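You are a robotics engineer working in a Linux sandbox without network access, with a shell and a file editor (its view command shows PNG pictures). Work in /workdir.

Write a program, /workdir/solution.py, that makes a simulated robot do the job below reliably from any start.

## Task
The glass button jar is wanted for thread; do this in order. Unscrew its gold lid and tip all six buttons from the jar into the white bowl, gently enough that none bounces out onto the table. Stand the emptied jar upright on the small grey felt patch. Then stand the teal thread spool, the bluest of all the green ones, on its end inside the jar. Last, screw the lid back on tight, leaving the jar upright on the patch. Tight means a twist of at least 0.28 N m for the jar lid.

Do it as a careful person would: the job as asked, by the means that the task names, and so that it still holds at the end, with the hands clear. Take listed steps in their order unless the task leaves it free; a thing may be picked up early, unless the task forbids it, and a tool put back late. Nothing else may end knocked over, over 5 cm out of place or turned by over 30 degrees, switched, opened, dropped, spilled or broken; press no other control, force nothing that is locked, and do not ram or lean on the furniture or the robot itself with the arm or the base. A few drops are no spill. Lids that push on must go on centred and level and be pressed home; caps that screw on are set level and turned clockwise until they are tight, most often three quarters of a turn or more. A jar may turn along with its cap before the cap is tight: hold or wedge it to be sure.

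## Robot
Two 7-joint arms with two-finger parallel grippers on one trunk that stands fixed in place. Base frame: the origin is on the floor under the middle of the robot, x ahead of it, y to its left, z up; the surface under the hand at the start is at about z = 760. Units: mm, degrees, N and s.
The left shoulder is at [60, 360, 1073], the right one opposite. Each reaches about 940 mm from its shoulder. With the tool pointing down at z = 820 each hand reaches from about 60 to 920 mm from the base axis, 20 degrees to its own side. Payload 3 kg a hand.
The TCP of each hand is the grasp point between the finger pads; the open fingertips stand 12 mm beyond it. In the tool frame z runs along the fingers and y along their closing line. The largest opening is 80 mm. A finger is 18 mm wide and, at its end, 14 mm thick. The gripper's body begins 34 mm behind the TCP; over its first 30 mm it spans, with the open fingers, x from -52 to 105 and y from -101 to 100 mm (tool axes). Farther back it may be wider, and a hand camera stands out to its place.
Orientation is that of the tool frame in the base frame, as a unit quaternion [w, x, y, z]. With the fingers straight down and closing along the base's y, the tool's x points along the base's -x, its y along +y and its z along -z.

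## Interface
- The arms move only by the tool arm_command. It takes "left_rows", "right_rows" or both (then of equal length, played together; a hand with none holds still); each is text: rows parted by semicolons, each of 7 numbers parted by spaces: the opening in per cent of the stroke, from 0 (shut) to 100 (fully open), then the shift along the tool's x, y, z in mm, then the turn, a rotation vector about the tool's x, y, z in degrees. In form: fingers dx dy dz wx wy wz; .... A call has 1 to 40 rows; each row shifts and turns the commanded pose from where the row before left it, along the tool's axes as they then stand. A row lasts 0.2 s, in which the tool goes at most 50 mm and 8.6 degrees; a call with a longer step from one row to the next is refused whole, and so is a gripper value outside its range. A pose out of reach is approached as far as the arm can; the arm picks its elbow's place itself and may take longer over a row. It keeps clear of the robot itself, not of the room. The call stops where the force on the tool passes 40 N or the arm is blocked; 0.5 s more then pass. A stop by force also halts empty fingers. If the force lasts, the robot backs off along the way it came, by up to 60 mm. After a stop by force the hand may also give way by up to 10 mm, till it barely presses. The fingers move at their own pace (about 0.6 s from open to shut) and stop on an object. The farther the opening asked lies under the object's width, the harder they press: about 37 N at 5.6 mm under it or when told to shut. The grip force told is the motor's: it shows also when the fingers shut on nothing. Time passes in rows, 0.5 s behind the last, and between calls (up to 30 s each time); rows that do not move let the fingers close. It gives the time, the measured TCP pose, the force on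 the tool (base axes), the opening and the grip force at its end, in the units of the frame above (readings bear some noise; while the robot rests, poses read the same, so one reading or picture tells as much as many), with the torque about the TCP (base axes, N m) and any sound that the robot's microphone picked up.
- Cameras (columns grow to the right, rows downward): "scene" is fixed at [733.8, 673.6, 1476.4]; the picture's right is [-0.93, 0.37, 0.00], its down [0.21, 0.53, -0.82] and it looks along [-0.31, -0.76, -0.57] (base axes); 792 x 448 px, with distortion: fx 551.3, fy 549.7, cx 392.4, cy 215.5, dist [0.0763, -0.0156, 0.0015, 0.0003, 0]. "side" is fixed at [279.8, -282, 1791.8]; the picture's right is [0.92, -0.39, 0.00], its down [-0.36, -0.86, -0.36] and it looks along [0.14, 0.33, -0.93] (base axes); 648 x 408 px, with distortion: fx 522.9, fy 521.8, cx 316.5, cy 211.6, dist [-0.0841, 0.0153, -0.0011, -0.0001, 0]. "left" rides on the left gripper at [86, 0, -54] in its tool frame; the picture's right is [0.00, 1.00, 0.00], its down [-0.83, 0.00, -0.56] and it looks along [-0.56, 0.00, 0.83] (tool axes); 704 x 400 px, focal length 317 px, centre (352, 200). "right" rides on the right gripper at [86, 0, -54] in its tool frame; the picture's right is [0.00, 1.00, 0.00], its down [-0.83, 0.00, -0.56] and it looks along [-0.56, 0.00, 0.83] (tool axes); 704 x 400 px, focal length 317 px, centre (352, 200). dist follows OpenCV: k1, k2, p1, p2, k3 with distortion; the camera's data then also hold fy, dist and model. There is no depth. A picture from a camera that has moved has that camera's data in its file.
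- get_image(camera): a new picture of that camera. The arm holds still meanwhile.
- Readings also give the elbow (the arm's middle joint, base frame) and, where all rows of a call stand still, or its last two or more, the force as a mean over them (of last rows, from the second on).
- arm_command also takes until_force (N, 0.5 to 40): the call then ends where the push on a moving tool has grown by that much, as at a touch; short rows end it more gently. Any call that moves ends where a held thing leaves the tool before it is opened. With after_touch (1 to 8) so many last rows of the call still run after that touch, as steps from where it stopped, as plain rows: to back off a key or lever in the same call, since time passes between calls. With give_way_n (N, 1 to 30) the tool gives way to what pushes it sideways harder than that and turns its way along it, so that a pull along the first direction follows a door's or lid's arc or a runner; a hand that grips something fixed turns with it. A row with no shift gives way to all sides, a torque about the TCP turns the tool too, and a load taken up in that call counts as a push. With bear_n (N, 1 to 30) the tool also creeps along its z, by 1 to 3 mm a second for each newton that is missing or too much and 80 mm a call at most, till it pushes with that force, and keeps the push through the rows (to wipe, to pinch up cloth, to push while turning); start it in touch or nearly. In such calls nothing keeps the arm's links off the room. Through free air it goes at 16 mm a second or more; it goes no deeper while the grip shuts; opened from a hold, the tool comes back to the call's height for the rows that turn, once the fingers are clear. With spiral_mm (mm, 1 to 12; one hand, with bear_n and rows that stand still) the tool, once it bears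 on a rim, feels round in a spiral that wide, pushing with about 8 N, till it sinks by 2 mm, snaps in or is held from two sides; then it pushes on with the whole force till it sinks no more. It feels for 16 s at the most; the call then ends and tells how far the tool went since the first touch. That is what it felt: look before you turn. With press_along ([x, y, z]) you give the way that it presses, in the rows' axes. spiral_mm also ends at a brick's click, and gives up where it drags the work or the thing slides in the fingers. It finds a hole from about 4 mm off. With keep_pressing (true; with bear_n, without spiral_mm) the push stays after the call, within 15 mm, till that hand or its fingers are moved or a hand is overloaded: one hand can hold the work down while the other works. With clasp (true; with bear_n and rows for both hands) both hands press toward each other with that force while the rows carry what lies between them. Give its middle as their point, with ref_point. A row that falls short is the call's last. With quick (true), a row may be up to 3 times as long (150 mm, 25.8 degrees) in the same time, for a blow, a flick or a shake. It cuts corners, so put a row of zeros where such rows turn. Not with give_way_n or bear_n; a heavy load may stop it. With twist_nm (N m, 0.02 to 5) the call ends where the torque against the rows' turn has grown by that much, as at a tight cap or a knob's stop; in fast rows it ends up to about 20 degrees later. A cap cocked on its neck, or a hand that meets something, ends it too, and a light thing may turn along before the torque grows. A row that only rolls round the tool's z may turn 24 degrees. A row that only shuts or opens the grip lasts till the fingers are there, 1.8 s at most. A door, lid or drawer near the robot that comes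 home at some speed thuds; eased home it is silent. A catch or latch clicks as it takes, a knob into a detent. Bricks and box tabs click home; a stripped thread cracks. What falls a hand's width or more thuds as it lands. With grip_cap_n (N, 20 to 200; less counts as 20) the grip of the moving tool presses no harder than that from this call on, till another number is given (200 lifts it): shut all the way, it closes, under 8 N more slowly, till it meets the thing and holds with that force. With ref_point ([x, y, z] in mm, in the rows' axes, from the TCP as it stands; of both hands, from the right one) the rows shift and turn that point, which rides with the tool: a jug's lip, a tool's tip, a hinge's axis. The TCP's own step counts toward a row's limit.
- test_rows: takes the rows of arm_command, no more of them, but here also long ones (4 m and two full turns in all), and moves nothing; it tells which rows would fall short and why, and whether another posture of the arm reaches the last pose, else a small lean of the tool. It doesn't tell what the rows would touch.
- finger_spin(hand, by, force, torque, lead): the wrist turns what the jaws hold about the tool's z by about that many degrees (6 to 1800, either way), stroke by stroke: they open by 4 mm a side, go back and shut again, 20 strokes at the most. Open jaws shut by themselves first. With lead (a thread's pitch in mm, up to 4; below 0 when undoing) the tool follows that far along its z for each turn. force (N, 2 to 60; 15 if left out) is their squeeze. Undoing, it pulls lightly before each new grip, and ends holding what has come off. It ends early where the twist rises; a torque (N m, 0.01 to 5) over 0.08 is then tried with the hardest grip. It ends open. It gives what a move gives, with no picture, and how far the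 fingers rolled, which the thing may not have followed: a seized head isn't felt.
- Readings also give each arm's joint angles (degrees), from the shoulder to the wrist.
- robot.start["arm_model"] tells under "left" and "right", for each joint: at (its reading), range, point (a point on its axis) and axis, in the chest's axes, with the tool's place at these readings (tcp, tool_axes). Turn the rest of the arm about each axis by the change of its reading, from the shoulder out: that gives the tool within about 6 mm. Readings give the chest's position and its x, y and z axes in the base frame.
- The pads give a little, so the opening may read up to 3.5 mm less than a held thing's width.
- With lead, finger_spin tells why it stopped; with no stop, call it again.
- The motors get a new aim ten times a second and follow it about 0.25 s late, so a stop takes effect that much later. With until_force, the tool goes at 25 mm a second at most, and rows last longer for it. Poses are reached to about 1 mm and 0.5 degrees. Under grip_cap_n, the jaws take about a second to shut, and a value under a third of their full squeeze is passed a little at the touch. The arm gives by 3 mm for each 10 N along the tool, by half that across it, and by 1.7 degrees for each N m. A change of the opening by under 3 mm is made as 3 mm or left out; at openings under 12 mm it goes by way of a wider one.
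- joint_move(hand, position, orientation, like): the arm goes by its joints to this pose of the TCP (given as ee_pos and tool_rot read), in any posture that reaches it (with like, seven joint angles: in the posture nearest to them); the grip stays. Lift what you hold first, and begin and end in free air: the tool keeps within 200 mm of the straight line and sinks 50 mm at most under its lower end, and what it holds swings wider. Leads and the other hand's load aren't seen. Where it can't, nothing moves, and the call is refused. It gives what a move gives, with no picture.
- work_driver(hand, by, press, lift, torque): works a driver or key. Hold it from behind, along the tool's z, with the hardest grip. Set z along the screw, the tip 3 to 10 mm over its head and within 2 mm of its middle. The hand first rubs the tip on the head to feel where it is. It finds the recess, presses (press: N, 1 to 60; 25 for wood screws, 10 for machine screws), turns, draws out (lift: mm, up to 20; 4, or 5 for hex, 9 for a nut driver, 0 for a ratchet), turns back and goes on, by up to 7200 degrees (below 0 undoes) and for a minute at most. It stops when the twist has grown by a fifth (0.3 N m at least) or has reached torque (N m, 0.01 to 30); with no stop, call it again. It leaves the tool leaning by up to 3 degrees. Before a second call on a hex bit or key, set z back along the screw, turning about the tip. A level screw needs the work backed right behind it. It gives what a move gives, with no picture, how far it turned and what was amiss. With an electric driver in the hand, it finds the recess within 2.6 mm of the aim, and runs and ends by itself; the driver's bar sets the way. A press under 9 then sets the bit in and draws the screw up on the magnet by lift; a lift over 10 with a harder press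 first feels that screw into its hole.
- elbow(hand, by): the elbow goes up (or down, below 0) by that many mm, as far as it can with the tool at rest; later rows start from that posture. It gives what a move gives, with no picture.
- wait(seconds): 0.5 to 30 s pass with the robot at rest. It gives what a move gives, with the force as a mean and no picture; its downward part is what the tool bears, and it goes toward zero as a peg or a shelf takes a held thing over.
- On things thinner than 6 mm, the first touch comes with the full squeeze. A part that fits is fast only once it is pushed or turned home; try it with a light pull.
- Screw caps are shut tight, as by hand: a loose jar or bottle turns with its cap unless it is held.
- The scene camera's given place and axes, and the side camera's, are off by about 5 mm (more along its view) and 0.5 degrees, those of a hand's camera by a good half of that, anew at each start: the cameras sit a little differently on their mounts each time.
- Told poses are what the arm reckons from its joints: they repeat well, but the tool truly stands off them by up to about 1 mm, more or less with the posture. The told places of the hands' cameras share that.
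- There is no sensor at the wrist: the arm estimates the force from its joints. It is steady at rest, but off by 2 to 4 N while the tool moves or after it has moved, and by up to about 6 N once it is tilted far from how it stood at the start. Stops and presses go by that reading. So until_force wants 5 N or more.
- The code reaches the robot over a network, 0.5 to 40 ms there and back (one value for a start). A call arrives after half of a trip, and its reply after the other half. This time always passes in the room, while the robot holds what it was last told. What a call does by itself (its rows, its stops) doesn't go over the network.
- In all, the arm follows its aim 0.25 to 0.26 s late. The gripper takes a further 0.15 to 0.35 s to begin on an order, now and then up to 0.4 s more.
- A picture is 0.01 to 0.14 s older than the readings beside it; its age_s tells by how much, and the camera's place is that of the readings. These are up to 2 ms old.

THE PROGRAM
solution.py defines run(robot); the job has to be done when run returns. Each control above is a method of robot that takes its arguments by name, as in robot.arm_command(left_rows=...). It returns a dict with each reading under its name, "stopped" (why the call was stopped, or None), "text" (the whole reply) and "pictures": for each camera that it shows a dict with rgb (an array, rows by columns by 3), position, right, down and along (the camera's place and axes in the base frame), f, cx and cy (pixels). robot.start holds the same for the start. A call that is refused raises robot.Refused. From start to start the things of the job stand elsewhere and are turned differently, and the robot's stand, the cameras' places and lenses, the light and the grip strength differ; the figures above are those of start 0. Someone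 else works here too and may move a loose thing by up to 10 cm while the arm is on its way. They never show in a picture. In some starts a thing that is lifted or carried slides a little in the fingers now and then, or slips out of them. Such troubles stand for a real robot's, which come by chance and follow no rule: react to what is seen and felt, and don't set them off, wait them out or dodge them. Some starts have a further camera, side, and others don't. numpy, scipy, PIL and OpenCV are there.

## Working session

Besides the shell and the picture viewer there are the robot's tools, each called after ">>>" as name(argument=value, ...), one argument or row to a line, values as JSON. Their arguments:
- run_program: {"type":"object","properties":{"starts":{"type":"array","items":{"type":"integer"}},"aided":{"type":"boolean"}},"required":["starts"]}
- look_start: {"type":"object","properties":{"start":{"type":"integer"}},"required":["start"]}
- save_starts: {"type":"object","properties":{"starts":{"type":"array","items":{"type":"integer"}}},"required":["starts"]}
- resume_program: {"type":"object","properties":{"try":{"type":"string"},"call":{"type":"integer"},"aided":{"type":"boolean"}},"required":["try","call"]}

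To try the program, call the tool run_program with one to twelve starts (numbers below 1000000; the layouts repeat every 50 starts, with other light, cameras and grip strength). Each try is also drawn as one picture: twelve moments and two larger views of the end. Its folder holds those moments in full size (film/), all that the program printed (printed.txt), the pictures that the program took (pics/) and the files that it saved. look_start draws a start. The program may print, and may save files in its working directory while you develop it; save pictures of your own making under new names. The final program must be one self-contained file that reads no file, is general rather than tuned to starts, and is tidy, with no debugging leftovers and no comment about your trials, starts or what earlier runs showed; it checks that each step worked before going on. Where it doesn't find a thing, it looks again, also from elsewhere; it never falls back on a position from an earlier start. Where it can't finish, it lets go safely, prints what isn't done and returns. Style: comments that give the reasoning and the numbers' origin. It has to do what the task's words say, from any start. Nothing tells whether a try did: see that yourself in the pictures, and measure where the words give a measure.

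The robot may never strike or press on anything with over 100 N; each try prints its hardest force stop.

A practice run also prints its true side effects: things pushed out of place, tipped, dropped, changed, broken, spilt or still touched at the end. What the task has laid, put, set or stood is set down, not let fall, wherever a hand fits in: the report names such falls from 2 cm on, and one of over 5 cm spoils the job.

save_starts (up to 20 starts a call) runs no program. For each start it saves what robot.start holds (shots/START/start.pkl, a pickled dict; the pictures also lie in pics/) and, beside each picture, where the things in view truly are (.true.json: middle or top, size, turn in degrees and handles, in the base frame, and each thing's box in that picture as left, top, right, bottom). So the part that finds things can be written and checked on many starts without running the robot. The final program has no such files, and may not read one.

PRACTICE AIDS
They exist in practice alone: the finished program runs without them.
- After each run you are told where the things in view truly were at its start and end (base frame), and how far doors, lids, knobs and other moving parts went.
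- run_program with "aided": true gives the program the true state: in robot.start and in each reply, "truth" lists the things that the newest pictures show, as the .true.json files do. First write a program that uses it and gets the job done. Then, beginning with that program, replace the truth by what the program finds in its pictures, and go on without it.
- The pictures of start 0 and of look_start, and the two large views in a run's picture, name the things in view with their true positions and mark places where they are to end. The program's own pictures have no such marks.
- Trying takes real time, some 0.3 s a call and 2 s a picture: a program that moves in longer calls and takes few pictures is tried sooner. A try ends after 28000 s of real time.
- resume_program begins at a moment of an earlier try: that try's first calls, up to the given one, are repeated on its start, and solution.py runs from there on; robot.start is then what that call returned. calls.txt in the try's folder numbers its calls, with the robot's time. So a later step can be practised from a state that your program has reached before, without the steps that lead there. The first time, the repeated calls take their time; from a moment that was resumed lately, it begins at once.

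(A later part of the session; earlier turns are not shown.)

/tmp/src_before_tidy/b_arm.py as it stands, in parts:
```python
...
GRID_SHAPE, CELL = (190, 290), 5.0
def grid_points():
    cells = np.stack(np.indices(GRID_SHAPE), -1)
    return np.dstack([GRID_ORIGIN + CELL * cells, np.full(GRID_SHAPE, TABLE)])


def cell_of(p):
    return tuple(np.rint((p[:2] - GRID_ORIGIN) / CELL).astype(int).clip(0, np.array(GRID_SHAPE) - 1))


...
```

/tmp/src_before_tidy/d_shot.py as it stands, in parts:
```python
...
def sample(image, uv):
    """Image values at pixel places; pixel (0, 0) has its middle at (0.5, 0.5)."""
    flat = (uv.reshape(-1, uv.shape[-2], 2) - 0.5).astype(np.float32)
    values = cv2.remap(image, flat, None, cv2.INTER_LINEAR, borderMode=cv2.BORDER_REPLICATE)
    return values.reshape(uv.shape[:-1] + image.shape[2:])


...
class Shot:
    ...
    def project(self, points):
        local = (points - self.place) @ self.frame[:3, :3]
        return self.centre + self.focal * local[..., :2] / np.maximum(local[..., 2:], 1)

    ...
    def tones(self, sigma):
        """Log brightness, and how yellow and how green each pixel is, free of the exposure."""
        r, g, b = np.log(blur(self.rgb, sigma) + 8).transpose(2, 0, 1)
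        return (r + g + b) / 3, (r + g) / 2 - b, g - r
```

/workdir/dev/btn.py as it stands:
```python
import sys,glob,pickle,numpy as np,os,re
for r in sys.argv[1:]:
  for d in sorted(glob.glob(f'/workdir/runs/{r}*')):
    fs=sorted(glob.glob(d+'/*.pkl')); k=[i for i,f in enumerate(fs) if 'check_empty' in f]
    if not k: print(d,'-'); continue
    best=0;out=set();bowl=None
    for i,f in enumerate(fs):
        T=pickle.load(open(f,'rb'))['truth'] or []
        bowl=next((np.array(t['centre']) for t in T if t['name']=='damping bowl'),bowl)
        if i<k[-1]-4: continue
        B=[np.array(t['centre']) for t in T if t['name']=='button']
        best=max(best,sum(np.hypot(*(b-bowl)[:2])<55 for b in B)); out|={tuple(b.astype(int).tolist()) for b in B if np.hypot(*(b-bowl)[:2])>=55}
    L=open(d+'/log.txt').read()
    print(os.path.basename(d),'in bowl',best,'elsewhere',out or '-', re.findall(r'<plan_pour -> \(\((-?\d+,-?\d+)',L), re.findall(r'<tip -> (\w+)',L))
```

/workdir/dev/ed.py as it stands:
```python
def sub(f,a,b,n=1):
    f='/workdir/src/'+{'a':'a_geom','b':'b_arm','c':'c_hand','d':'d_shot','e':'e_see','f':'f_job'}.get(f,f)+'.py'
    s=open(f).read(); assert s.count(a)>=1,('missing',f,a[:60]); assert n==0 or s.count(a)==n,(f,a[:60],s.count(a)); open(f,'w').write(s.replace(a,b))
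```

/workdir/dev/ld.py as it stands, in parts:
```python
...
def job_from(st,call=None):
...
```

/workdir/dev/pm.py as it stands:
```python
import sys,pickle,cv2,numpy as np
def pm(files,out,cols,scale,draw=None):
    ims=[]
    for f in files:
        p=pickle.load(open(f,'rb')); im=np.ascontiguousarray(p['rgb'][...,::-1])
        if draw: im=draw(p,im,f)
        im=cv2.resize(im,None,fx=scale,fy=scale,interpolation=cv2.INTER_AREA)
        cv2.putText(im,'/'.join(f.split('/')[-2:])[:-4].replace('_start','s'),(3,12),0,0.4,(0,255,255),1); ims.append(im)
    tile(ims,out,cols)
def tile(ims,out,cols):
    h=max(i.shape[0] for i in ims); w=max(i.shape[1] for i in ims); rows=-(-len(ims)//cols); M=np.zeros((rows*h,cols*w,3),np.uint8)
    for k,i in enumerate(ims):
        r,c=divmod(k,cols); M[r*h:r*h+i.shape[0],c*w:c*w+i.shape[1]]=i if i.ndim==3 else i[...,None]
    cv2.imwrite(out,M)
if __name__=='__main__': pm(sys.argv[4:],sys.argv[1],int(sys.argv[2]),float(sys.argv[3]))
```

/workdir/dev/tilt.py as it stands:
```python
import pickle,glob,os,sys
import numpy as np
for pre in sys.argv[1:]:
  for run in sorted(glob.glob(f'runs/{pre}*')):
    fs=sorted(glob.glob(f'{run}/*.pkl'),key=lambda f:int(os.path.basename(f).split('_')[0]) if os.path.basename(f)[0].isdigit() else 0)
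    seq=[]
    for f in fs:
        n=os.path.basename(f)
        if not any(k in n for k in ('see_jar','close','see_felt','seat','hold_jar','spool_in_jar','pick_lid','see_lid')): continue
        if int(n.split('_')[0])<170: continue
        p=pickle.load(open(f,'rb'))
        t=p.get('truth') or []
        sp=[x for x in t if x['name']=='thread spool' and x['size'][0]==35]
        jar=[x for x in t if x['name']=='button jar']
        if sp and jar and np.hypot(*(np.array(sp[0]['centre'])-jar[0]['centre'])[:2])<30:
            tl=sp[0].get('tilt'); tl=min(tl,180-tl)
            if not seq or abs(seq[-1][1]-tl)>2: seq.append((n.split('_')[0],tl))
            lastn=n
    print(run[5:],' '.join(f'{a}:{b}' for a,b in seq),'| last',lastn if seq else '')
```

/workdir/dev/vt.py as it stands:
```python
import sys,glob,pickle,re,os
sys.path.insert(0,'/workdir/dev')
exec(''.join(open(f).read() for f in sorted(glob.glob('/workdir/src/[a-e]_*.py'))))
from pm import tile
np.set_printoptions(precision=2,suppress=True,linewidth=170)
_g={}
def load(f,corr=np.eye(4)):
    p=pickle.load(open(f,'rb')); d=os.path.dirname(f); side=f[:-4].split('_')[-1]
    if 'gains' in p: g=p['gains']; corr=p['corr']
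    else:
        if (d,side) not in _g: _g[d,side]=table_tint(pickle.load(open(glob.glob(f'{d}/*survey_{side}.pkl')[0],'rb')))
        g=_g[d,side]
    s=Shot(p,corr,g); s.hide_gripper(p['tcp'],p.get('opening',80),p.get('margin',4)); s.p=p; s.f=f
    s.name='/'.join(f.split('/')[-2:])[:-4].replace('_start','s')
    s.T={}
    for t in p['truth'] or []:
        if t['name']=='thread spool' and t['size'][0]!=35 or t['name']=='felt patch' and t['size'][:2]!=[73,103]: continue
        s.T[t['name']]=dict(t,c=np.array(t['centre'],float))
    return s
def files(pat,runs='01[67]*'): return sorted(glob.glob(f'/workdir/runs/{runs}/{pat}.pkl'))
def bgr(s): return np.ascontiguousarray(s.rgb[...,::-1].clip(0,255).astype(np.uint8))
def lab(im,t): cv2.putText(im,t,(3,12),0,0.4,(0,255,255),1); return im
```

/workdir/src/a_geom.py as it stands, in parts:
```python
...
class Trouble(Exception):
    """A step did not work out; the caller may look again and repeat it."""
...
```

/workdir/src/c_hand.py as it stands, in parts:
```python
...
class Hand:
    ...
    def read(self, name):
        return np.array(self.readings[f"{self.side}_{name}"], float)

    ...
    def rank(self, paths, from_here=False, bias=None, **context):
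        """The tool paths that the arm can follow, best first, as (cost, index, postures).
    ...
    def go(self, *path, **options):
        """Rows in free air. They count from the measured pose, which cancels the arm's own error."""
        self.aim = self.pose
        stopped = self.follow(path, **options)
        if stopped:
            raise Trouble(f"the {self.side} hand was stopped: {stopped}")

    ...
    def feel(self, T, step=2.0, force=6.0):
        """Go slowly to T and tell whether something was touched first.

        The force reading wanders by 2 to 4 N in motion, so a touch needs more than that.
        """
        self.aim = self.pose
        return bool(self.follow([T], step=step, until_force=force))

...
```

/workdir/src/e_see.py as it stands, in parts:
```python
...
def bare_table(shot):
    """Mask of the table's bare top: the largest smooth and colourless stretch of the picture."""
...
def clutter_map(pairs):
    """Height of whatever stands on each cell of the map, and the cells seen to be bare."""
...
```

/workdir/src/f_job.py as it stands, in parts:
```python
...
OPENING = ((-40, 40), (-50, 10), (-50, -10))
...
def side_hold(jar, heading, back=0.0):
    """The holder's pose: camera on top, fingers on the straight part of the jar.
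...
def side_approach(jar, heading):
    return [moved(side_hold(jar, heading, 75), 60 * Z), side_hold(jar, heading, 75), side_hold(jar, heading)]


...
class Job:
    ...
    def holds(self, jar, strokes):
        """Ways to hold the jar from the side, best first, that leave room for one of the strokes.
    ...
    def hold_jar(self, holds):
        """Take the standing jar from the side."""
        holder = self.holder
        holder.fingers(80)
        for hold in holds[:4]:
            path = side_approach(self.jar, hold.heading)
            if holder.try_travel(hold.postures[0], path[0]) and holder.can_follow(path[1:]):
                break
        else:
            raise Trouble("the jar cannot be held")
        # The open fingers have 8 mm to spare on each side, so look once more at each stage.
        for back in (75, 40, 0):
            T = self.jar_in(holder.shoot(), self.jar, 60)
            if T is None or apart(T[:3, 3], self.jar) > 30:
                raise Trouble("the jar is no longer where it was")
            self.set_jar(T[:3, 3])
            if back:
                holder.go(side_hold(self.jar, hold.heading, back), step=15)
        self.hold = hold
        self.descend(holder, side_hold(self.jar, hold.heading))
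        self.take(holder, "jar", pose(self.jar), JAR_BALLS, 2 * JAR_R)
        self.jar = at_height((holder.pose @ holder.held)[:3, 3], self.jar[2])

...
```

```bash
cd /workdir; python3 dev/btn.py 070 | cut -c1-50; python3 dev/tilt.py 070; n=$(grep -m1 "passed its limit" runs/070_start178/log.txt | awk '{print $1}'); ./lg 070_start178 $((n-14)) $((n+40)) | cut -c1-170 | grep -v "bluest\|shot \|see_felt" | head -70; awk -v n=$n '$1>=n-9 && $1<=n+3 && $2!="get_i"' runs/070_start178/poses.txt | sed 's/.* R //' | cut -c1-100
```

```text
070_start169 in bowl 6 elsewhere - ['100,-25'] ['T
070_start170 in bowl 6 elsewhere - ['-20,0'] ['Tru
070_start171 in bowl 5 elsewhere - ['-20,-25'] ['T
070_start172 in bowl 6 elsewhere - ['-60,-25'] ['T
070_start173 in bowl 6 elsewhere - ['-140,-75', '-
070_start174 in bowl 6 elsewhere - ['-60,-50'] ['T
070_start175 in bowl 6 elsewhere - ['-80,-25'] ['T
070_start176 in bowl 6 elsewhere - ['-60,-25'] ['T
070_start177 in bowl 6 elsewhere - ['-60,-50', '-1
070_start178 in bowl 6 elsewhere - ['-180,-75'] ['
070_start169 236:0 269:12 298:1 | last 462_see_jar_left.pkl
070_start170 227:0 | last 320_see_jar_left.pkl
070_start171 232:0 | last 398_see_jar_left.pkl
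070_start172 222:0 | last 308_see_jar_left.pkl
070_start173 281:11 307:0 | last 409_see_jar_left.pkl
070_start174 232:0 | last 323_see_jar_left.pkl
070_start175 223:0 | last 313_see_jar_left.pkl
070_start176 223:0 | last 310_see_jar_left.pkl
070_start177 296:0 | last 386_see_jar_left.pkl
070_start178 284:12 307:0 | last 410_see_jar_left.pkl
 67 77.5 open_jar 
 67 77.5 plan_hold ((-40,40),(-50,10),(-50,-10))
 67 77.5 see_jar 
 70 81.0 find_lid 861 [560.1 -151. 861.] 110 [6] -> T[559.2 -150.9 861.7]  
 70 81.0 <see_jar [559.2 -150.9 760.] err [0.2 1.1] 
 70 81.0 holds [559.2 -150.9 760.] ((-40,40),(-50,10),(-50,-10))
 70 81.0 <holds -> ([5]) 
 70 81.0 <plan_hold -> ([5]) 
 72 85.8 hold_jar ([5])
 73 86.5 right.fingers 80 opening 79.9 
 78 92.4 find_lid 861 [559.2 -150.9 760.] 60 [6] -> T[559.6 -152.5 860.7]  
 80 94.0 find_lid 861 [559.6 -152.5 760.] 60 [6] -> T[558.3 -155.3 862.8]  
 81 95.5 STOP arm_command stopped in row 3 (right hand): the force on the tool passed its limit at 40 N (the readings are from after the stop); the co
 81 95.5 !! hold_jar the right hand was stopped: stopped in row 3 (right hand): the force on the tool passed its limit at 40 N (the readings are from 
 81 95.5 !! open_jar the right hand was stopped: stopped in row 3 (right hand): the force on the tool passed its limit at 40 N (the readings are from 
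 81 95.5 let_go 
 81 95.5 free_worker 
 81 95.5 free_holder 
 81 95.5 release_jar 
 82 96.2 right.fingers 80 opening 79.9 
 87 109.3 open_jar 
 87 109.3 plan_hold ((-40,40),(-50,10),(-50,-10))
 87 109.3 see_jar 
 90 113.8 find_lid 861 [558.3 -155.3 861.] 110 [6] -> T[559.4 -150.3 861.6]  
 90 113.8 <see_jar [559.4 -150.3 760.] err [0.4 1.7] 
 90 113.8 holds [559.4 -150.3 760.] ((-40,40),(-50,10),(-50,-10))
 90 113.8 <holds -> ([5],[5]) 
 90 113.8 <plan_hold -> ([5],[5]) 
 92 118.9 hold_jar ([5],[5])
 93 119.6 right.fingers 80 opening 79.9 
 98 125.3 find_lid 861 [559.4 -150.3 760.] 60 [6] -> T[559.7 -152.2 860.8]  
 100 126.8 find_lid 861 [559.7 -152.2 760.] 60 [6] -> T[558.3 -155.6 862.8]  
 102 128.0 find_lid 861 [558.3 -155.6 760.] 60 [6] -> T[558.5 -153.5 862.6]  
 102 128.0 descend right T[556.4 -159.2 813.] z[34 93 -14]
 103 128.8 STOP arm_command stopped in row 1 (right hand): the force on the tool changed by as much as was asked; the commanded pose now lies on the r
 103 128.8 right.feel T[556.4 -159.2 813.] z[34 93 -14] -> True T[543.1 -204.7 816.1] z[38 90 -19] 
 103 128.8 !! descend the right hand met something
 103 128.8 !! hold_jar the right hand met something
 103 128.8 !! open_jar the right hand met something
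 103 128.8 let_go 
 103 128.8 free_worker 
 103 128.8 free_holder 
 103 128.8 release_jar 
 104 130.3 right.fingers 80 opening 79.9 
 109 142.3 open_jar 
 109 142.3 plan_hold ((-40,40),(-50,10),(-50,-10))
 109 142.3 see_jar 
 112 147.6 find_lid 861 [558.5 -153.5 861.] 110 [6] -> T[559.5 -150.6 861.6]  
 112 147.6 <see_jar [559.5 -150.6 760.] err [0.5 1.4] 
 112 147.6 holds [559.5 -150.6 760.] ((-40,40),(-50,10),(-50,-10))
 112 147.6 <holds -> ([5]) 
 112 147.6 workplaces [559.5 -150.6 760.] ((-40,40),(-50,10),(-50,-10))
 112 147.6 holds [520. -55. 760.] ((-40,40),(-50,10),(-50,-10))
 112 147.6 <holds -> () 
 112 147.6 holds [495. 0. 760.] ((-40,40),(-50,10),(-50,-10))
 112 147.6 <holds -> ([5],[5]) 
 112 147.6 holds [575. -80. 760.] ((-40,40),(-50,10),(-50,-10))
 112 147.6 <holds -> () 
 112 147.6 holds [500. -175. 760.] ((-40,40),(-50,10),(-50,-10))
 112 147.6 <holds -> [5] 
 112 147.6 holds [455. -215. 760.] ((-40,40),(-50,10),(-50,-10))
 112 147.6 <holds -> [8] 
 112 147.6 holds [415. -260. 760.] ((-40,40),(-50,10),(-50,-10))
 112 147.6 <holds -> [9] 
 112 147.6 holds [455. -305. 760.] ((-40,40),(-50,10),(-50,-10))
 112 147.6 <holds -> [8] 
 112 147.6 <workplaces -> ([500. -175. 760.],[455. -215. 760.],[415. -260. 760.]) 
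 112 147.6 shift_jar ([500. -175. 760.],[455. -215. 760.],[415. -260. 760.])
 113 151.7 left.fingers 80 opening 79.9 
 115 152.8 find_lid 861 [559.5 -150.6 760.] 60 [6] -> T[559.8 -150.9 861.6]  
[300.9,-499.3,1150.1] o79.9 F[2.2,0.5,0.3] M[0.03,0.2,-0.09] q[-15,-35,-10,137,-7,102,-2]
[300.6,-499.5,1150.1] o79.9 F[1.9,0.3,0.3] M[0.06,0.18,-0.09] q[-15,-35,-10,137,-7,102,-2]
[388.8,-344.1,1070.0] o79.9 F[1.7,-1.2,-0.5] M[0.22,0.35,0.0] q[-1,-14,-18,138,32,99,5]
[467.5,-242.5,997.1] o79.9 F[1.0,-1.0,-2.0] M[0.14,0.38,0.07] q[13,7,-25,140,70,95,12]
[530.7,-227.5,873.5] o79.9 F[-0.3,0.7,-0.5] M[-0.07,0.31,-0.1] q[32,28,-37,142,109,93,19]
[532.9,-227.3,817.9] o79.9 F[-0.3,1.3,18.2] M[-1.47,-0.78,0.19] q[29,38,-34,138,114,96,13]
[542.5,-207.9,815.6] o79.9 F[0.0,2.0,-0.7] M[-0.02,0.28,-0.11] q[31,37,-32,138,118,91,14]
[542.1,-207.4,816.0] o79.9 F[0.1,1.9,-1.4] M[0.03,0.3,-0.11] q[31,37,-32,138,118,91,14]
[513.1,-276.2,876.2] o79.9 F[0.6,1.6,-0.4] M[0.04,0.35,0.0] q[29,25,-41,146,105,92,16]
```

```bash
cd /workdir && cat dev/ld.py; sed -n 95,179p src/b_arm.py
```

```text
# exec: job_from(state file, poses call) builds a Job offline
exec(open('/workdir/dev/vt.py').read()); exec(open('/workdir/src/f_job.py').read())
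def job_from(st,call=None):
    d,hands,world,start=pickle.load(open(st,'rb')); run=os.path.dirname(st); call=call or int(os.path.basename(st).split('_')[1])
    s=pickle.load(open('/workdir/shots/0/start.pkl','rb')); s.update(start)
    class R: start=s
    job=Job(R); job.__dict__.update(d); job.world.__dict__.update(world)
    l=[l for l in open(run+'/poses.txt') if int(l.split()[0])<=call][-1]
    for h,q in zip((job.left,job.right),re.findall(r'q(\[[^]]*\])',l)):
        h.__dict__.update(hands[h.side]); T=h.arm.tcp(np.radians(eval(q)))
        h.readings.update({h.side+'_joint angles':eval(q),h.side+'_ee_pos':T[:3,3],h.side+'_tool_rot':np.roll(Rotation.from_matrix(T[:3,:3]).as_quat(),1)})
    return job
        for q5 in (np.arcsin(sine), np.pi - np.arcsin(sine)):
            q6 = wrap(np.arctan2(v4[:, 0] * np.cos(q5), v4[:, 2]) - np.arctan2(v6[:, 0], v6[:, 2]),
                      (self.low[5] + self.high[5]) / 2)
            R3 = R6 @ about(1, -q6) @ about(2, -q5) @ about(1, -q4)
            for k in (1, -1):
                q1 = self.sense * np.arctan2(k * R3[:, 1, 2], k * R3[:, 0, 2])
                q2 = k * np.arccos(R3[:, 2, 2].clip(-1, 1))
                q3 = self.sense * np.arctan2(k * R3[:, 2, 1], -k * R3[:, 2, 0])
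                found.append(np.stack([q1, q2, q3, q4, self.sense * wrap(q5), q6, q7], 1))
        q = np.concatenate(found)
        q = q[(self.room(q) > 3) & (abs(q[:, 2]) < np.radians(100))]   # elbow not folded under
        return q[::int(np.ceil(len(q) / most)) or 1]

    def track(self, q, paths):
        """Follow n tool paths from n postures with least joint motion, much as rows do.

        Gives the postures on the way and the worst miss of each path in mm.
        """
        lever = 300.0   # mm that count as much as one radian
        way, miss = [], np.zeros(len(q))
        for T in paths.swapaxes(0, 1):
            for _ in range(3):
                R, origin = self.frames(q)
                spin = np.cross(R[:, 7], T[:, :3, :3], axis=1).sum(2) / 2
                error = np.hstack([(T[:, :3, 3] - origin[:, 7]) / lever, spin])
                axes = np.stack([R[:, i + 1, :, 1] if i % 2 else self.sense * R[:, i + 1, :, 2]
                                 for i in range(7)], 1)
                J = np.concatenate([np.cross(axes, origin[:, 7:] - origin[:, 1:]) / lever, axes], 2)
                step = J @ np.linalg.solve(J.swapaxes(1, 2) @ J + 1e-3 * np.eye(6), error[..., None])
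                q = (q + step[..., 0].clip(-0.3, 0.3)).clip(self.low, self.high)
            miss = np.maximum(miss, lever * np.linalg.norm(error, axis=1))
            way.append(q)
        return np.stack(way, 1), miss


# ---------------------------------------------------------------- the room

GRID_ORIGIN = np.array([100.0, -700.0])   # the map covers what the arms can reach of the table
GRID_SHAPE, CELL = (190, 290), 5.0


def grid_points():
    cells = np.stack(np.indices(GRID_SHAPE), -1)
    return np.dstack([GRID_ORIGIN + CELL * cells, np.full(GRID_SHAPE, TABLE)])


def cell_of(p):
    return tuple(np.rint((p[:2] - GRID_ORIGIN) / CELL).astype(int).clip(0, np.array(GRID_SHAPE) - 1))


class World:
    """What the arms have to keep off: the job's things as upright cylinders, and the clutter."""

    def __init__(self):
        self.things = {}                     # name: (foot, radius, height)
        self.bare = np.zeros(GRID_SHAPE)     # mm from each cell to the end of the bare table
        self.heights = np.zeros(GRID_SHAPE)  # height of the clutter on each cell
        self.field = None                    # mm from each voxel to the clutter

    def set_clutter(self, heights):
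        self.heights = heights
        coarse = ndimage.maximum_filter(heights, 2)[::2, ::2]
        solid = coarse[..., None] > np.maximum(2 * CELL * np.arange(50), 8)
        self.field = ndimage.distance_transform_edt(~solid, 2 * CELL).astype(np.float32)

    def add_clutter(self, points):
        near = np.any([apart(grid_points(), p) < 40 for p in points], 0)
        self.set_clutter(np.maximum(self.heights, near * (points[:, 2].mean() - TABLE)))

    def clutter_gap(self, points):
        if self.field is None:
            return np.full(points.shape[:-1], np.inf)
        index = np.rint((points - at_height(GRID_ORIGIN, TABLE)) / (2 * CELL)).astype(int)
        inside = index.clip(0, np.array(self.field.shape) - 1)
        return self.field[tuple(np.moveaxis(inside, -1, 0))] + 2 * CELL * abs(index - inside).max(-1)

    def things_gap(self, points, skip):
        gap = np.full(points.shape[:-1], np.inf)
        for name, (foot, radius, height) in self.things.items():
            if name not in skip:
                beside, above = apart(points, foot) - radius, points[..., 2] - foot[2] - height
                gap = np.minimum(gap, np.hypot(beside.clip(0), above.clip(0)))
        return gap
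```

```bash
cd /workdir && ls runs/070_start178/*.st | head -3; cat > /tmp/q.py <<'E'
exec(open('/workdir/dev/ld.py').read())
j=job_from('runs/070_start178/state_67_open_jar.st')
H=j.world.heights
np.set_printoptions(linewidth=200,precision=1,suppress=True)
xs=range(560,700,10); ys=range(-370,-270,10)
print('   ',list(ys))
for x in xs: print(x,[int(H[cell_of(np.array([x,y]))]) for y in ys], [int(j.world.bare[cell_of(np.array([x,y]))]>0) for y in ys])
for h in j.holds(j.jar,OPENING): print(h.cost,h.heading,h.ends)
print([(round(c,1),range(-180,180,10)[i]) for c,i,_ in j.right.rank([side_approach(j.jar,h) for h in range(-180,180,10)],skip=('jar',))])
E
python3 /tmp/q.py; python3 dev/pm.py /tmp/m.png 2 0.8 $(ls runs/070_start178/*survey_right.pkl | head -4) runs/070_start178/078_*.pkl runs/070_start178/080_*.pkl
```

```text
runs/070_start178/state_0_survey.st
runs/070_start178/state_109_open_jar.st
runs/070_start178/state_175_pour.st
    [-370, -360, -350, -340, -330, -320, -310, -300, -290, -280]
560 [0, 0, 0, 0, 15, 15, 15, 15, 0, 0] [1, 1, 1, 1, 0, 0, 0, 0, 1, 1]
570 [0, 0, 0, 0, 0, 15, 15, 0, 0, 0] [1, 1, 1, 1, 1, 0, 0, 1, 1, 1]
580 [0, 0, 0, 0, 0, 15, 15, 0, 0, 0] [1, 1, 1, 1, 1, 0, 0, 1, 1, 1]
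590 [0, 0, 15, 15, 15, 15, 15, 15, 15, 0] [1, 1, 0, 0, 0, 0, 0, 0, 0, 1]
600 [0, 15, 15, 15, 15, 15, 15, 15, 15, 0] [1, 0, 0, 0, 0, 0, 0, 0, 0, 1]
610 [0, 15, 17, 22, 27, 27, 31, 34, 15, 0] [1, 0, 0, 0, 0, 0, 0, 0, 0, 1]
620 [0, 15, 19, 29, 29, 27, 29, 31, 22, 0] [1, 0, 0, 0, 0, 0, 0, 0, 0, 1]
630 [15, 15, 19, 29, 33, 26, 22, 22, 22, 0] [0, 0, 0, 0, 0, 0, 0, 0, 0, 1]
640 [20, 26, 30, 32, 34, 28, 28, 20, 22, 0] [0, 0, 0, 0, 0, 0, 0, 0, 0, 1]
650 [28, 45, 32, 36, 35, 28, 30, 24, 19, 0] [0, 0, 0, 0, 0, 0, 0, 0, 0, 1]
660 [38, 51, 51, 52, 37, 31, 34, 25, 19, 0] [0, 0, 0, 0, 0, 0, 0, 0, 0, 1]
670 [38, 49, 51, 58, 49, 36, 35, 32, 0, 0] [0, 0, 0, 0, 0, 0, 0, 0, 1, 1]
680 [39, 46, 53, 60, 59, 53, 37, 380, 381, 387] [0, 0, 0, 0, 0, 0, 0, 0, 1, 1]
690 [39, 46, 59, 61, 61, 61, 39, 383, 389, 389] [0, 0, 0, 0, 0, 0, 0, 0, 1, 1]
8.153044430571569 70 (-40, 40)
[(np.float64(3.2), 70), (np.float64(4.4), 60), (np.float64(13.0), 80), (np.float64(14.0), -100), (np.float64(22.3), 90), (np.float64(41.8), 100), (np.float64(49.4), 110), (np.float64(55.2), 120), (np.float64(65.4), 130), (np.float64(75.8), 140)]
```

View /tmp/m.png

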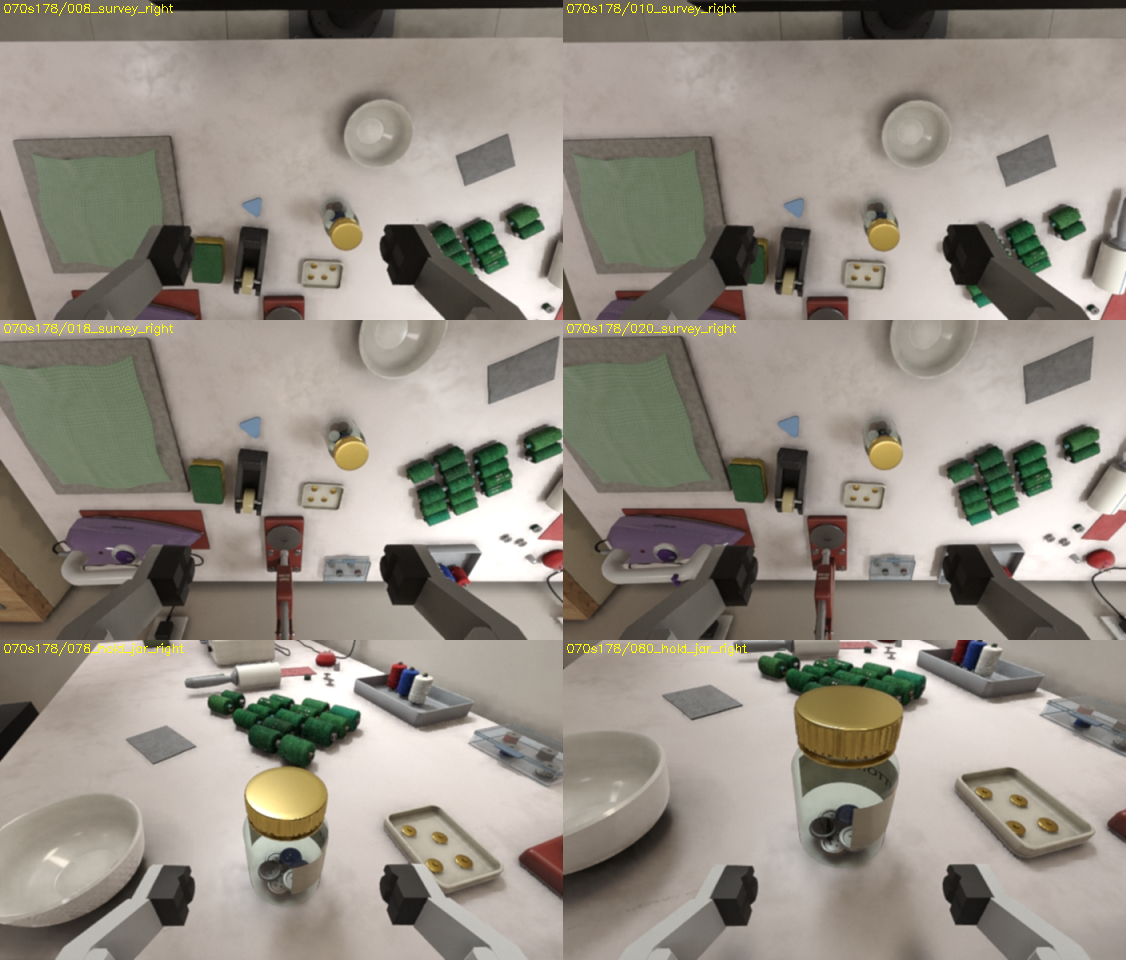

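```bash
cd /workdir && sed -n 336,425p src/e_see.py; python3 - <<'E'
import json,glob
for f in glob.glob('/workdir/shots/28/pics/*.true.json')[:4]:
    for t in json.load(open(f)) if isinstance(json.load(open(f)),list) else json.load(open(f)).get('things',[]):
        if 'disp' in t['name'] or 'sponge' in t['name'] or 'chalk' in t['name']: print({k:t[k] for k in t if k in('name','centre','size','turn')})
E
```

```text
def bare_table(shot):
    """Mask of the table's bare top: the largest smooth and colourless stretch of the picture."""
    light, yellow, green = shot.tones(1.2)
    rough = np.hypot(*np.gradient(light)) > 0.022
    level = np.percentile(light[shot.shown > 0], 75)
    plain = ~rough & (np.hypot(yellow, green) < 0.16) & (light > level - 1.0) & (shot.shown > 0)
    # Specks are grain or stains; opening then cuts the leaks through faint outlines.
    labels, _ = ndimage.label(~plain, np.ones((3, 3)))
    plain |= np.bincount(labels.ravel())[labels] < 25
    labels, _ = ndimage.label(ndimage.binary_opening(plain, np.hypot(*stencil(4, 1)) < 4.5))
    sizes = np.bincount(labels.ravel())
    sizes[0] = 0
    return labels == sizes.argmax()


def stereo_points(first, second):
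    """Points that stand above the table, from two shots of which second is taken further right."""
    uv = np.dstack(np.indices(first.shown.shape)[::-1]) + 0.5
    ground = first.hit(uv, TABLE)
    # Laid over each other at the table's level, the shots differ only by the parallax of height.
    there = second.project(ground)
    pair = [np.log(rgb + 8) for rgb in (first.rgb, sample(second.rgb, there))]
    pair = [(128 + 70 * (blur(p, 0.8) - np.median(p))).clip(0, 255).astype(np.uint8) for p in pair]
    matcher = cv2.StereoSGBM_create(minDisparity=-4, numDisparities=96, blockSize=7, P1=1200, P2=6000,
                                    uniquenessRatio=15, speckleWindowSize=200, speckleRange=1)
    parallax = matcher.compute(*(np.pad(p, ((0, 0), (96, 4), (0, 0)), "edge") for p in pair))[:, 96:-4] / 16
    good = ((parallax > 0) & (first.shown > 0) & ~bare_table(first)
            & (sample(second.shown, there - np.dstack([parallax, 0 * parallax])) > 0.99))
    sight = ground[good] - first.place
    base = np.linalg.norm(second.place - first.place)
    return first.place + sight / (1 + parallax[good] * (sight @ first.frame[:3, 2]) / (first.focal[0] * base))[:, None]


def clutter_map(pairs):
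    """Height of whatever stands on each cell of the map, and the cells seen to be bare."""
    points = np.vstack([stereo_points(*pair) for pair in pairs])
    bare = np.zeros(GRID_SHAPE, bool)
    for shot in (shot for pair in pairs for shot in pair):
        table = bare_table(shot).astype(np.float32)
        bare |= sample(table, shot.project(grid_points())) > 0.99
        # A point through which some camera sees bare table is a false match.
        uv = shot.project(points).astype(int).clip(0, np.array(table.shape[::-1]) - 1)
        points = points[table[uv[:, 1], uv[:, 0]] == 0]
    cells = np.rint((points[:, :2] - GRID_ORIGIN) / CELL).astype(int)
    inside = ((cells >= 0) & (cells < GRID_SHAPE)).all(1)
    heights = np.zeros(GRID_SHAPE)
    np.maximum.at(heights, tuple(cells[inside].T), points[inside, 2] - TABLE)
    heights = ndimage.median_filter(heights, 3)
    # Bare table also shows under what juts out from a tall thing, such as a lever. The ends of such
    # thin parts are seen poorly, so all that is tall is grown by 20 mm.
    tall = heights > 200
    tall &= ndimage.binary_propagation(tall & ~bare, mask=ndimage.binary_dilation(tall, iterations=6))
    grown = ndimage.maximum_filter((heights + 20) * tall, footprint=np.hypot(*stencil(20, CELL)) <= 20)
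    return np.maximum(np.maximum(heights, 15) * ~bare, grown), bare


def obstacles_round(shot, spool):
    """Places at half a spool's height, near the teal one, where there is something else."""
    green = greens(shot, 1.0)[0] > 0.5
    itself = ndimage.binary_dilation(shot.cover(SPOOL_SHAPE @ spool[:3, :3].T + spool[:3, 3]), iterations=3)
    # Contact shadows and cores border on the thread; they are not things of their own.
    other = ~bare_table(shot) & ~ndimage.binary_dilation(green, iterations=22)
    taken = ndimage.binary_opening((green & ~itself) | other, iterations=2)
    values, valid, points = shot.plan(taken.astype(np.float32), spool[2, 3], spool[:3, 3], 90, 1.5)
    return points[(values > 0.5) & valid]


def camera_correction(sightings):
    """The camera's true place in its told frame, from (told frame, pose) sightings of the lid.

    The lid stands still at a known height, so all that differs between the sightings is the
    camera's doing. The priors are the 3 mm and 0.3 degrees that the cameras are said to be off.
    Also gives the worst misfit in mm.
    """
    seen = [(told, np.linalg.inv(told) @ T[:, 3]) for told, T in sightings]

    def misfit(x):
        correction = pose(x[:3], turn(x[3:6], 1))
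        tops = np.array([(told @ correction @ local)[:3] for told, local in seen])
        return np.concatenate([(tops - at_height(x[6:], TABLE + LID_TOP)).ravel() / 0.5, x[:3] / 3, x[3:6] / 0.3])

    fit = least_squares(misfit, np.append(np.zeros(6), sightings[0][1][:2, 3]))
    return pose(fit.x[:3], turn(fit.x[3:6], 1)), 0.5 * abs(fit.fun[:-6]).max()
```

```bash
cd /workdir && cat dev/vt.py | head -40; grep -n "def tones" -A14 src/d_shot.py; grep -n "^def greens" -A14 src/e_see.py
```

```text
import sys,glob,pickle,re,os
sys.path.insert(0,'/workdir/dev')
exec(''.join(open(f).read() for f in sorted(glob.glob('/workdir/src/[a-e]_*.py'))))
from pm import tile
np.set_printoptions(precision=2,suppress=True,linewidth=170)
_g={}
def load(f,corr=np.eye(4)):
    p=pickle.load(open(f,'rb')); d=os.path.dirname(f); side=f[:-4].split('_')[-1]
    if 'gains' in p: g=p['gains']; corr=p['corr']
    else:
        if (d,side) not in _g: _g[d,side]=table_tint(pickle.load(open(glob.glob(f'{d}/*survey_{side}.pkl')[0],'rb')))
        g=_g[d,side]
    s=Shot(p,corr,g); s.hide_gripper(p['tcp'],p.get('opening',80),p.get('margin',4)); s.p=p; s.f=f
    s.name='/'.join(f.split('/')[-2:])[:-4].replace('_start','s')
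    s.T={}
    for t in p['truth'] or []:
        if t['name']=='thread spool' and t['size'][0]!=35 or t['name']=='felt patch' and t['size'][:2]!=[73,103]: continue
        s.T[t['name']]=dict(t,c=np.array(t['centre'],float))
    return s
def files(pat,runs='01[67]*'): return sorted(glob.glob(f'/workdir/runs/{runs}/{pat}.pkl'))
def bgr(s): return np.ascontiguousarray(s.rgb[...,::-1].clip(0,255).astype(np.uint8))
def lab(im,t): cv2.putText(im,t,(3,12),0,0.4,(0,255,255),1); return im
83:    def tones(self, sigma):
84-        """Log brightness, and how yellow and how green each pixel is, free of the exposure."""
85-        r, g, b = np.log(blur(self.rgb, sigma) + 8).transpose(2, 0, 1)
86-        return (r + g + b) / 3, (r + g) / 2 - b, g - r
87-
88-
20:def greens(shot, sigma):
21-    """How surely a pixel is green thread, and how blue that green is (0 none, 1 cyan)."""
22-    r, g, b = blur(shot.rgb, sigma).transpose(2, 0, 1)
23-    green = ramp(np.log((g + 8) / (r + 8)), 0.15, 0.5) * (g > 0.95 * b)
24-    return green, (b - r) / np.maximum(g - r, 6)
25-
26-
27-def tealness(shot, divide):
28-    """How surely a pixel is green thread with a blueness over divide."""
29-    return greens(shot, 0.8)[0] * ramp(greens(shot, 1.5)[1], divide - 0.1, divide + 0.05)
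30-
31-
32-def circle(radius, z=0.0):
33-    a = np.linspace(0, 2 * np.pi, 60, endpoint=False)
34-    return np.column_stack([radius * np.cos(a), radius * np.sin(a), np.full(60, z)])
```

```bash
cd /workdir && cat > /tmp/e4.py <<'E'
exec(open('dev/ed.py').read())
sub('e','''    bare = np.zeros(GRID_SHAPE, bool)
    for shot in (shot for pair in pairs for shot in pair):
        table = bare_table(shot).astype(np.float32)
        bare |= sample(table, shot.project(grid_points())) > 0.99
''','''    bare, black = np.zeros((2, *GRID_SHAPE), bool)
    for shot in (shot for pair in pairs for shot in pair):
        table, cells = bare_table(shot).astype(np.float32), shot.project(grid_points())
        light, _, green = shot.tones(2)
        bare |= sample(table, cells) > 0.99
        black |= sample(shot.shown * (light < np.median(light[table > 0]) - 1.1) * (abs(green) < 0.2), cells) > 0.99
''')
sub('e','''    return np.maximum(np.maximum(heights, 15) * ~bare, grown), bare
''','''    # Black things show too little texture to be matched, so a large one counts as high as a held jar's grip.
    least = np.where(ndimage.binary_opening(black & ~bare, np.ones((7, 7))), 55, 15)
    return np.maximum(np.maximum(heights, least) * ~bare, grown), bare
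''')
E
python3 /tmp/e4.py; cat > /tmp/q.py <<'E'
exec(open('/workdir/dev/vt.py').read())
src=open('/workdir/src/e_see.py').read().replace("    return np.maximum(np.maximum(heights, least)","    globals()['LEAST']=least\n    return np.maximum(np.maximum(heights, least)"); exec(src)
ims=[]
for r in ['070_start178','070_start169','070_start172','070_start174','069_start161','069_start165','063_start138','061_start131']:
    fs=sorted(glob.glob(f'runs/{r}/*survey_*.pkl'))[:12]; S=[load(f) for f in fs]
    H,bare=clutter_map(list(zip(S[::2],S[1::2])))
    im=np.dstack([(H*2.5).clip(0,255)]*3).astype(np.uint8); im[(LEAST>15)&(H<=55)]=(0,0,255); im[bare&(H==0)]=(60,30,0)
    ims.append(lab(cv2.resize(im,None,fx=1.9,fy=1.9,interpolation=0),r))
cv2.imwrite('/tmp/m.png',np.vstack([np.hstack(ims[i:i+2]) for i in range(0,8,2)]))
E
python3 /tmp/q.py
```

```text
(no output)
```

View /tmp/m.png

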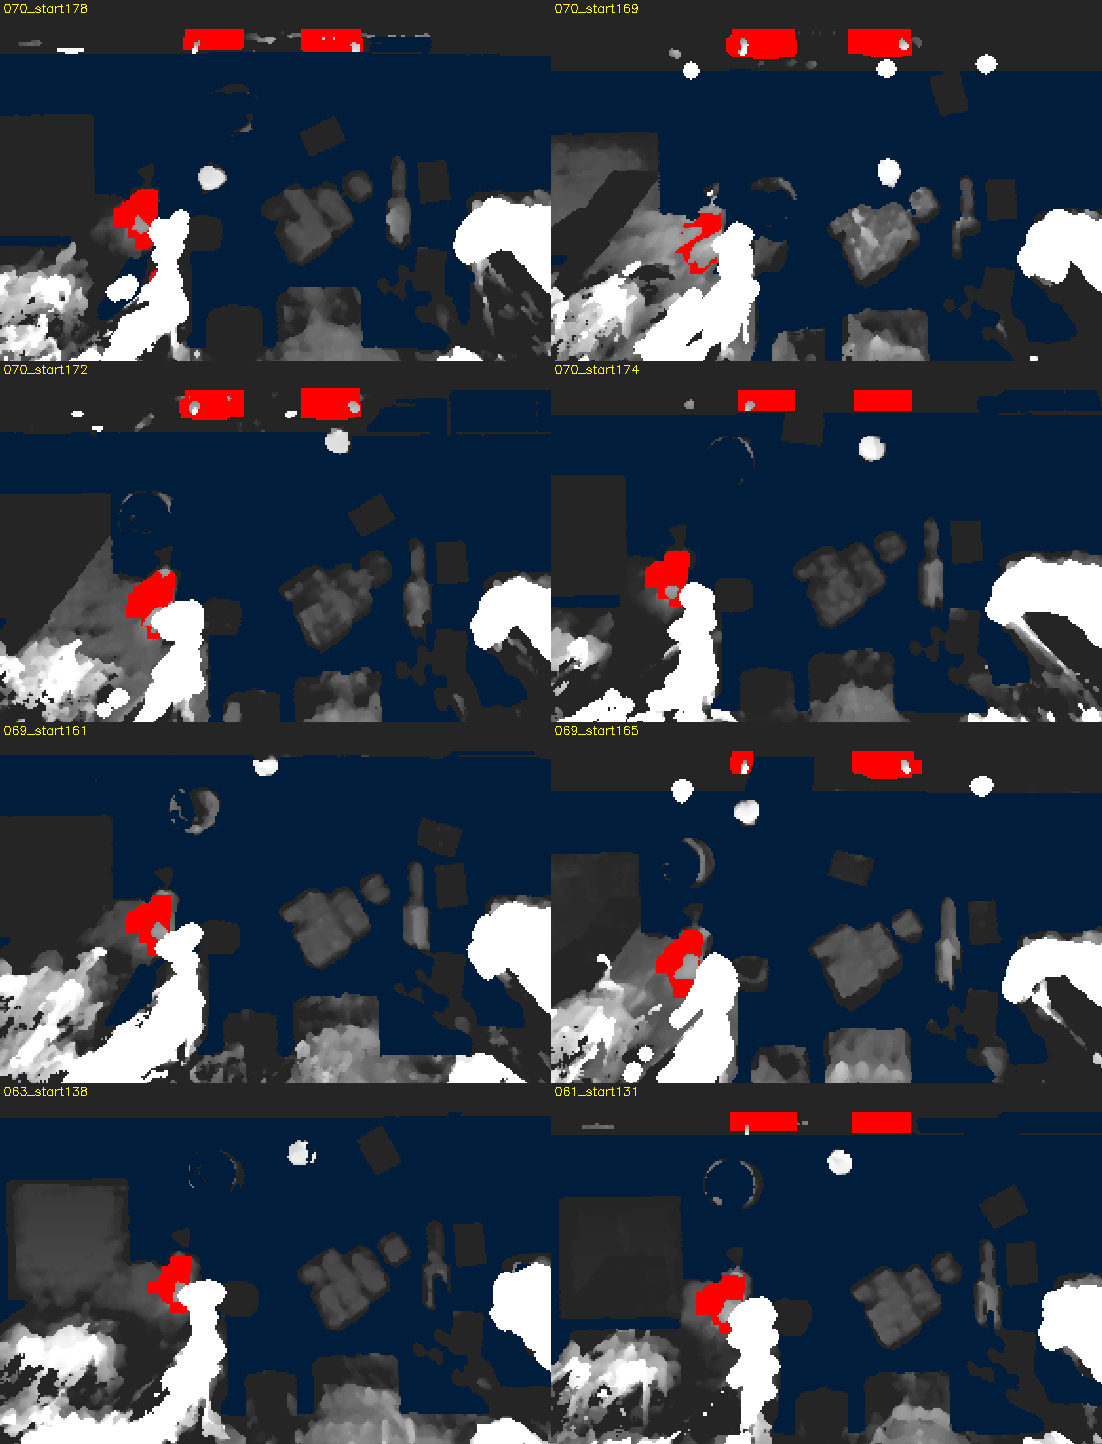

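```bash
cd /workdir && cat > /tmp/e5.py <<'E'
exec(open('dev/ed.py').read())
sub('f','''            if back:
                holder.go(side_hold(self.jar, hold.heading, back), step=15)
''','''            if back and holder.feel(side_hold(self.jar, hold.heading, back), step=5, force=10):
                raise Trouble(f"the {holder.side} hand met something on the table")
''')
E
python3 /tmp/e5.py; grep -n "!!\|test_rows\|STOP\|lid_hand_over\|screw_down\|plan_hold\|shift_jar\|REFUSED" runs/070_start171/log.txt | awk '$2>232' | cut -c1-230; echo; n=$(grep -m1 "slid in" runs/070_start177/log.txt | awk '{print $1}'); ./lg 070_start177 $((n-8)) $((n+62)) | cut -c1-150 | grep "pour\|tip\|firm\|STOP\|TEXT\|carry\|set_down\|fingers\|lift"; awk -v n=$n '$1>=n-8 && $1<=n+62 && $2=="arm_c"' runs/070_start177/poses.txt | sed 's/ .* R / /' | cut -c1-32 | tr '\n' ' '
```

```text
519: 240  352.9   plan_hold ((40,-40),(10,-50),(-10,-50))
556: 242  353.8   <plan_hold -> ([5],[5],[5])  
577: 255  372.5   lid_hand_over [5]
580: 259  377.7   <lid_hand_over -> [5]  
599: 271  390.4   lid_hand_over [5]
602: 273  391.1     test_rows: right hand would fall short: row 5, 6 (row 5: the arm would meet the other arm; short by 0.0 mm and 3.0 degrees; no clear posture reaches the last pose from her
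603: 273  391.1     !! lid_hand_over the arm has no room to turn the lid here
604: 273  391.1   !! close_jar the arm has no room to turn the lid here
613: 278  401.0         STOP arm_command stopped in row 20 (right hand): the force on the tool changed by as much as was asked; the commanded pose now lies on the row's line, as far along as  F [2.8, -0.2, 4.3] [-0.2, 0.5, 1.5]
651: 295  424.0   plan_hold ((40,-40),(10,-50),(-10,-50))
684: 297  424.9   <plan_hold -> ([5],[5],[5])  
709: 311  444.8   lid_hand_over [5]
712: 314  448.2   <lid_hand_over -> [5]  
731: 326  460.4   lid_hand_over [5]
734: 328  461.1   <lid_hand_over -> [5]  
744: 335  468.5     STOP arm_command stopped in row 19 (right hand): the force on the tool changed by as much as was asked; the commanded pose now lies on the row's line, as far along as  F [4.1, 0.8, 3.5] [-1.6, -0.5, 1.0]
748: 336  469.6   screw_down [321.1 456.9 867.8]
752: 339  476.4     STOP arm_command stopped in row 9 (right hand): the torque grew by the amount asked; the commanded pose is now the measured one F [3.4, 0.7, 4.3] [-0.4, -2.1, 1.3]
761: 349  494.5     STOP arm_command stopped in row 9 (right hand): the torque grew by the amount asked; the commanded pose is now the measured one F [2.5, 0.8, 4.3] [2.0, -1.7, 0.2]
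778: 369  530.7     STOP arm_command stopped in row 9 (right hand): the torque grew by the amount asked; the commanded pose is now the measured one F [2.7, -1.1, 4.6] [-0.6, -2.1, 1.2]
783: 375  539.1     STOP arm_command stopped in row 2 (right hand): the torque grew by the amount asked; the commanded pose is now the measured one F [1.7, -2.1, 3.2] [1.3, 2.2, 1.6]
785: 382  545.5   <screw_down -> 0.57  

 115 168.7 pour 
 118 174.0 lift_jar 
 120 175.1 jar_is_firm 
 120 175.1 <jar_is_firm -> True 
 120 175.1 plan_pour 
 121 175.1 <plan_pour -> ((-60,-50),[4]) 
 122 182.4 tip (-60,-50) True
 123 182.4 jar_is_firm 
 123 182.4 <jar_is_firm -> False 
 123 182.4 jar_is_firm 
 123 182.4 <jar_is_firm -> False 
 123 182.4 !! tip the jar slid in the fingers
 123 182.4 !! pour the jar slid in the fingers
 123 182.4 carry_jar right [8]
 126 185.6 set_down right T[335.5 -157.5 812.7] z[-34 -93 -13]
 128 190.4 STOP arm_command stopped in row 18 (right hand): the force on the tool changed by as much as was asked; the commanded pose now lies on the 
 129 191.6 right.fingers 80 opening 80.0 
 129 191.6 <carry_jar -> True 
 130 192.3 right.fingers 80 opening 80.0 
 134 203.8 pour 
 142 217.0 right.fingers 80 opening 80.0 
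 154 230.1 lift_jar 
 156 231.2 jar_is_firm 
 156 231.2 <jar_is_firm -> True 
 156 231.2 plan_pour 
 157 231.2 <plan_pour -> ((-100,-50),[4]) 
 158 234.2 STOP arm_command stopped in row 7 (right hand): the held thing left the tool; the commanded pose is now the measured one F [-1.0, -0.2, -0.
 159 235.7 !! pour the right hand was stopped: stopped in row 7 (right hand): the held thing left the tool; the commanded pose is now the measured one
 160 237.2 right.fingers 80 opening 80.0 
 162 240.8 pour 
 172 253.9 right.fingers 80 opening 80.0 
 183 265.6 lift_jar 
 185 266.7 jar_is_firm 
 185 266.7 <jar_is_firm -> True 
 185 266.7 plan_pour 
115 [479.6,26.5,812.9] o63.1 F[0 119 [479.4,26.4,834.6] o63.1 F[1 122 [279.8,-233.2,874.5] o61.3 F 125 [335.9,-157.3,834.4] o61.3 F 127 [336.0,-157.1,828.2] o61.3 F 128 [336.6,-156.8,813.9] o61.3 F 129 [336.6,-156.8,813.9] o80.0 F 130 [336.6,-156.8,813.9] o80.0 F 132 [361.8,-87.3,873.7] o80.0 F[ 142 [299.9,-500.4,1149.8] o80.0  148 [411.9,-155.6,814.0] o80.0 F 150 [375.2,-162.4,812.1] o80.0 F 152 [338.0,-167.2,813.6] o80.0 F 153 [338.3,-167.9,812.4] o80.0 F 154 [338.3,-167.8,812.5] o61.9 F 155 [338.2,-168.2,834.5] o61.9 F 158 [366.0,-222.1,873.2] o52.0 F 160 [366.2,-222.3,873.2] o80.0 F 172 [299.7,-500.0,1150.2] o80.0  177 [331.1,-147.9,812.9] o80.0 F 179 [342.6,-180.4,812.9] o80.0 F 181 [356.6,-218.1,812.6] o80.0 F 182 [356.6,-218.1,813.6] o80.0 F 183 [355.9,-218.4,813.8] o62.9 F 184 [356.6,-218.2,835.3] o62.9 F 
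```

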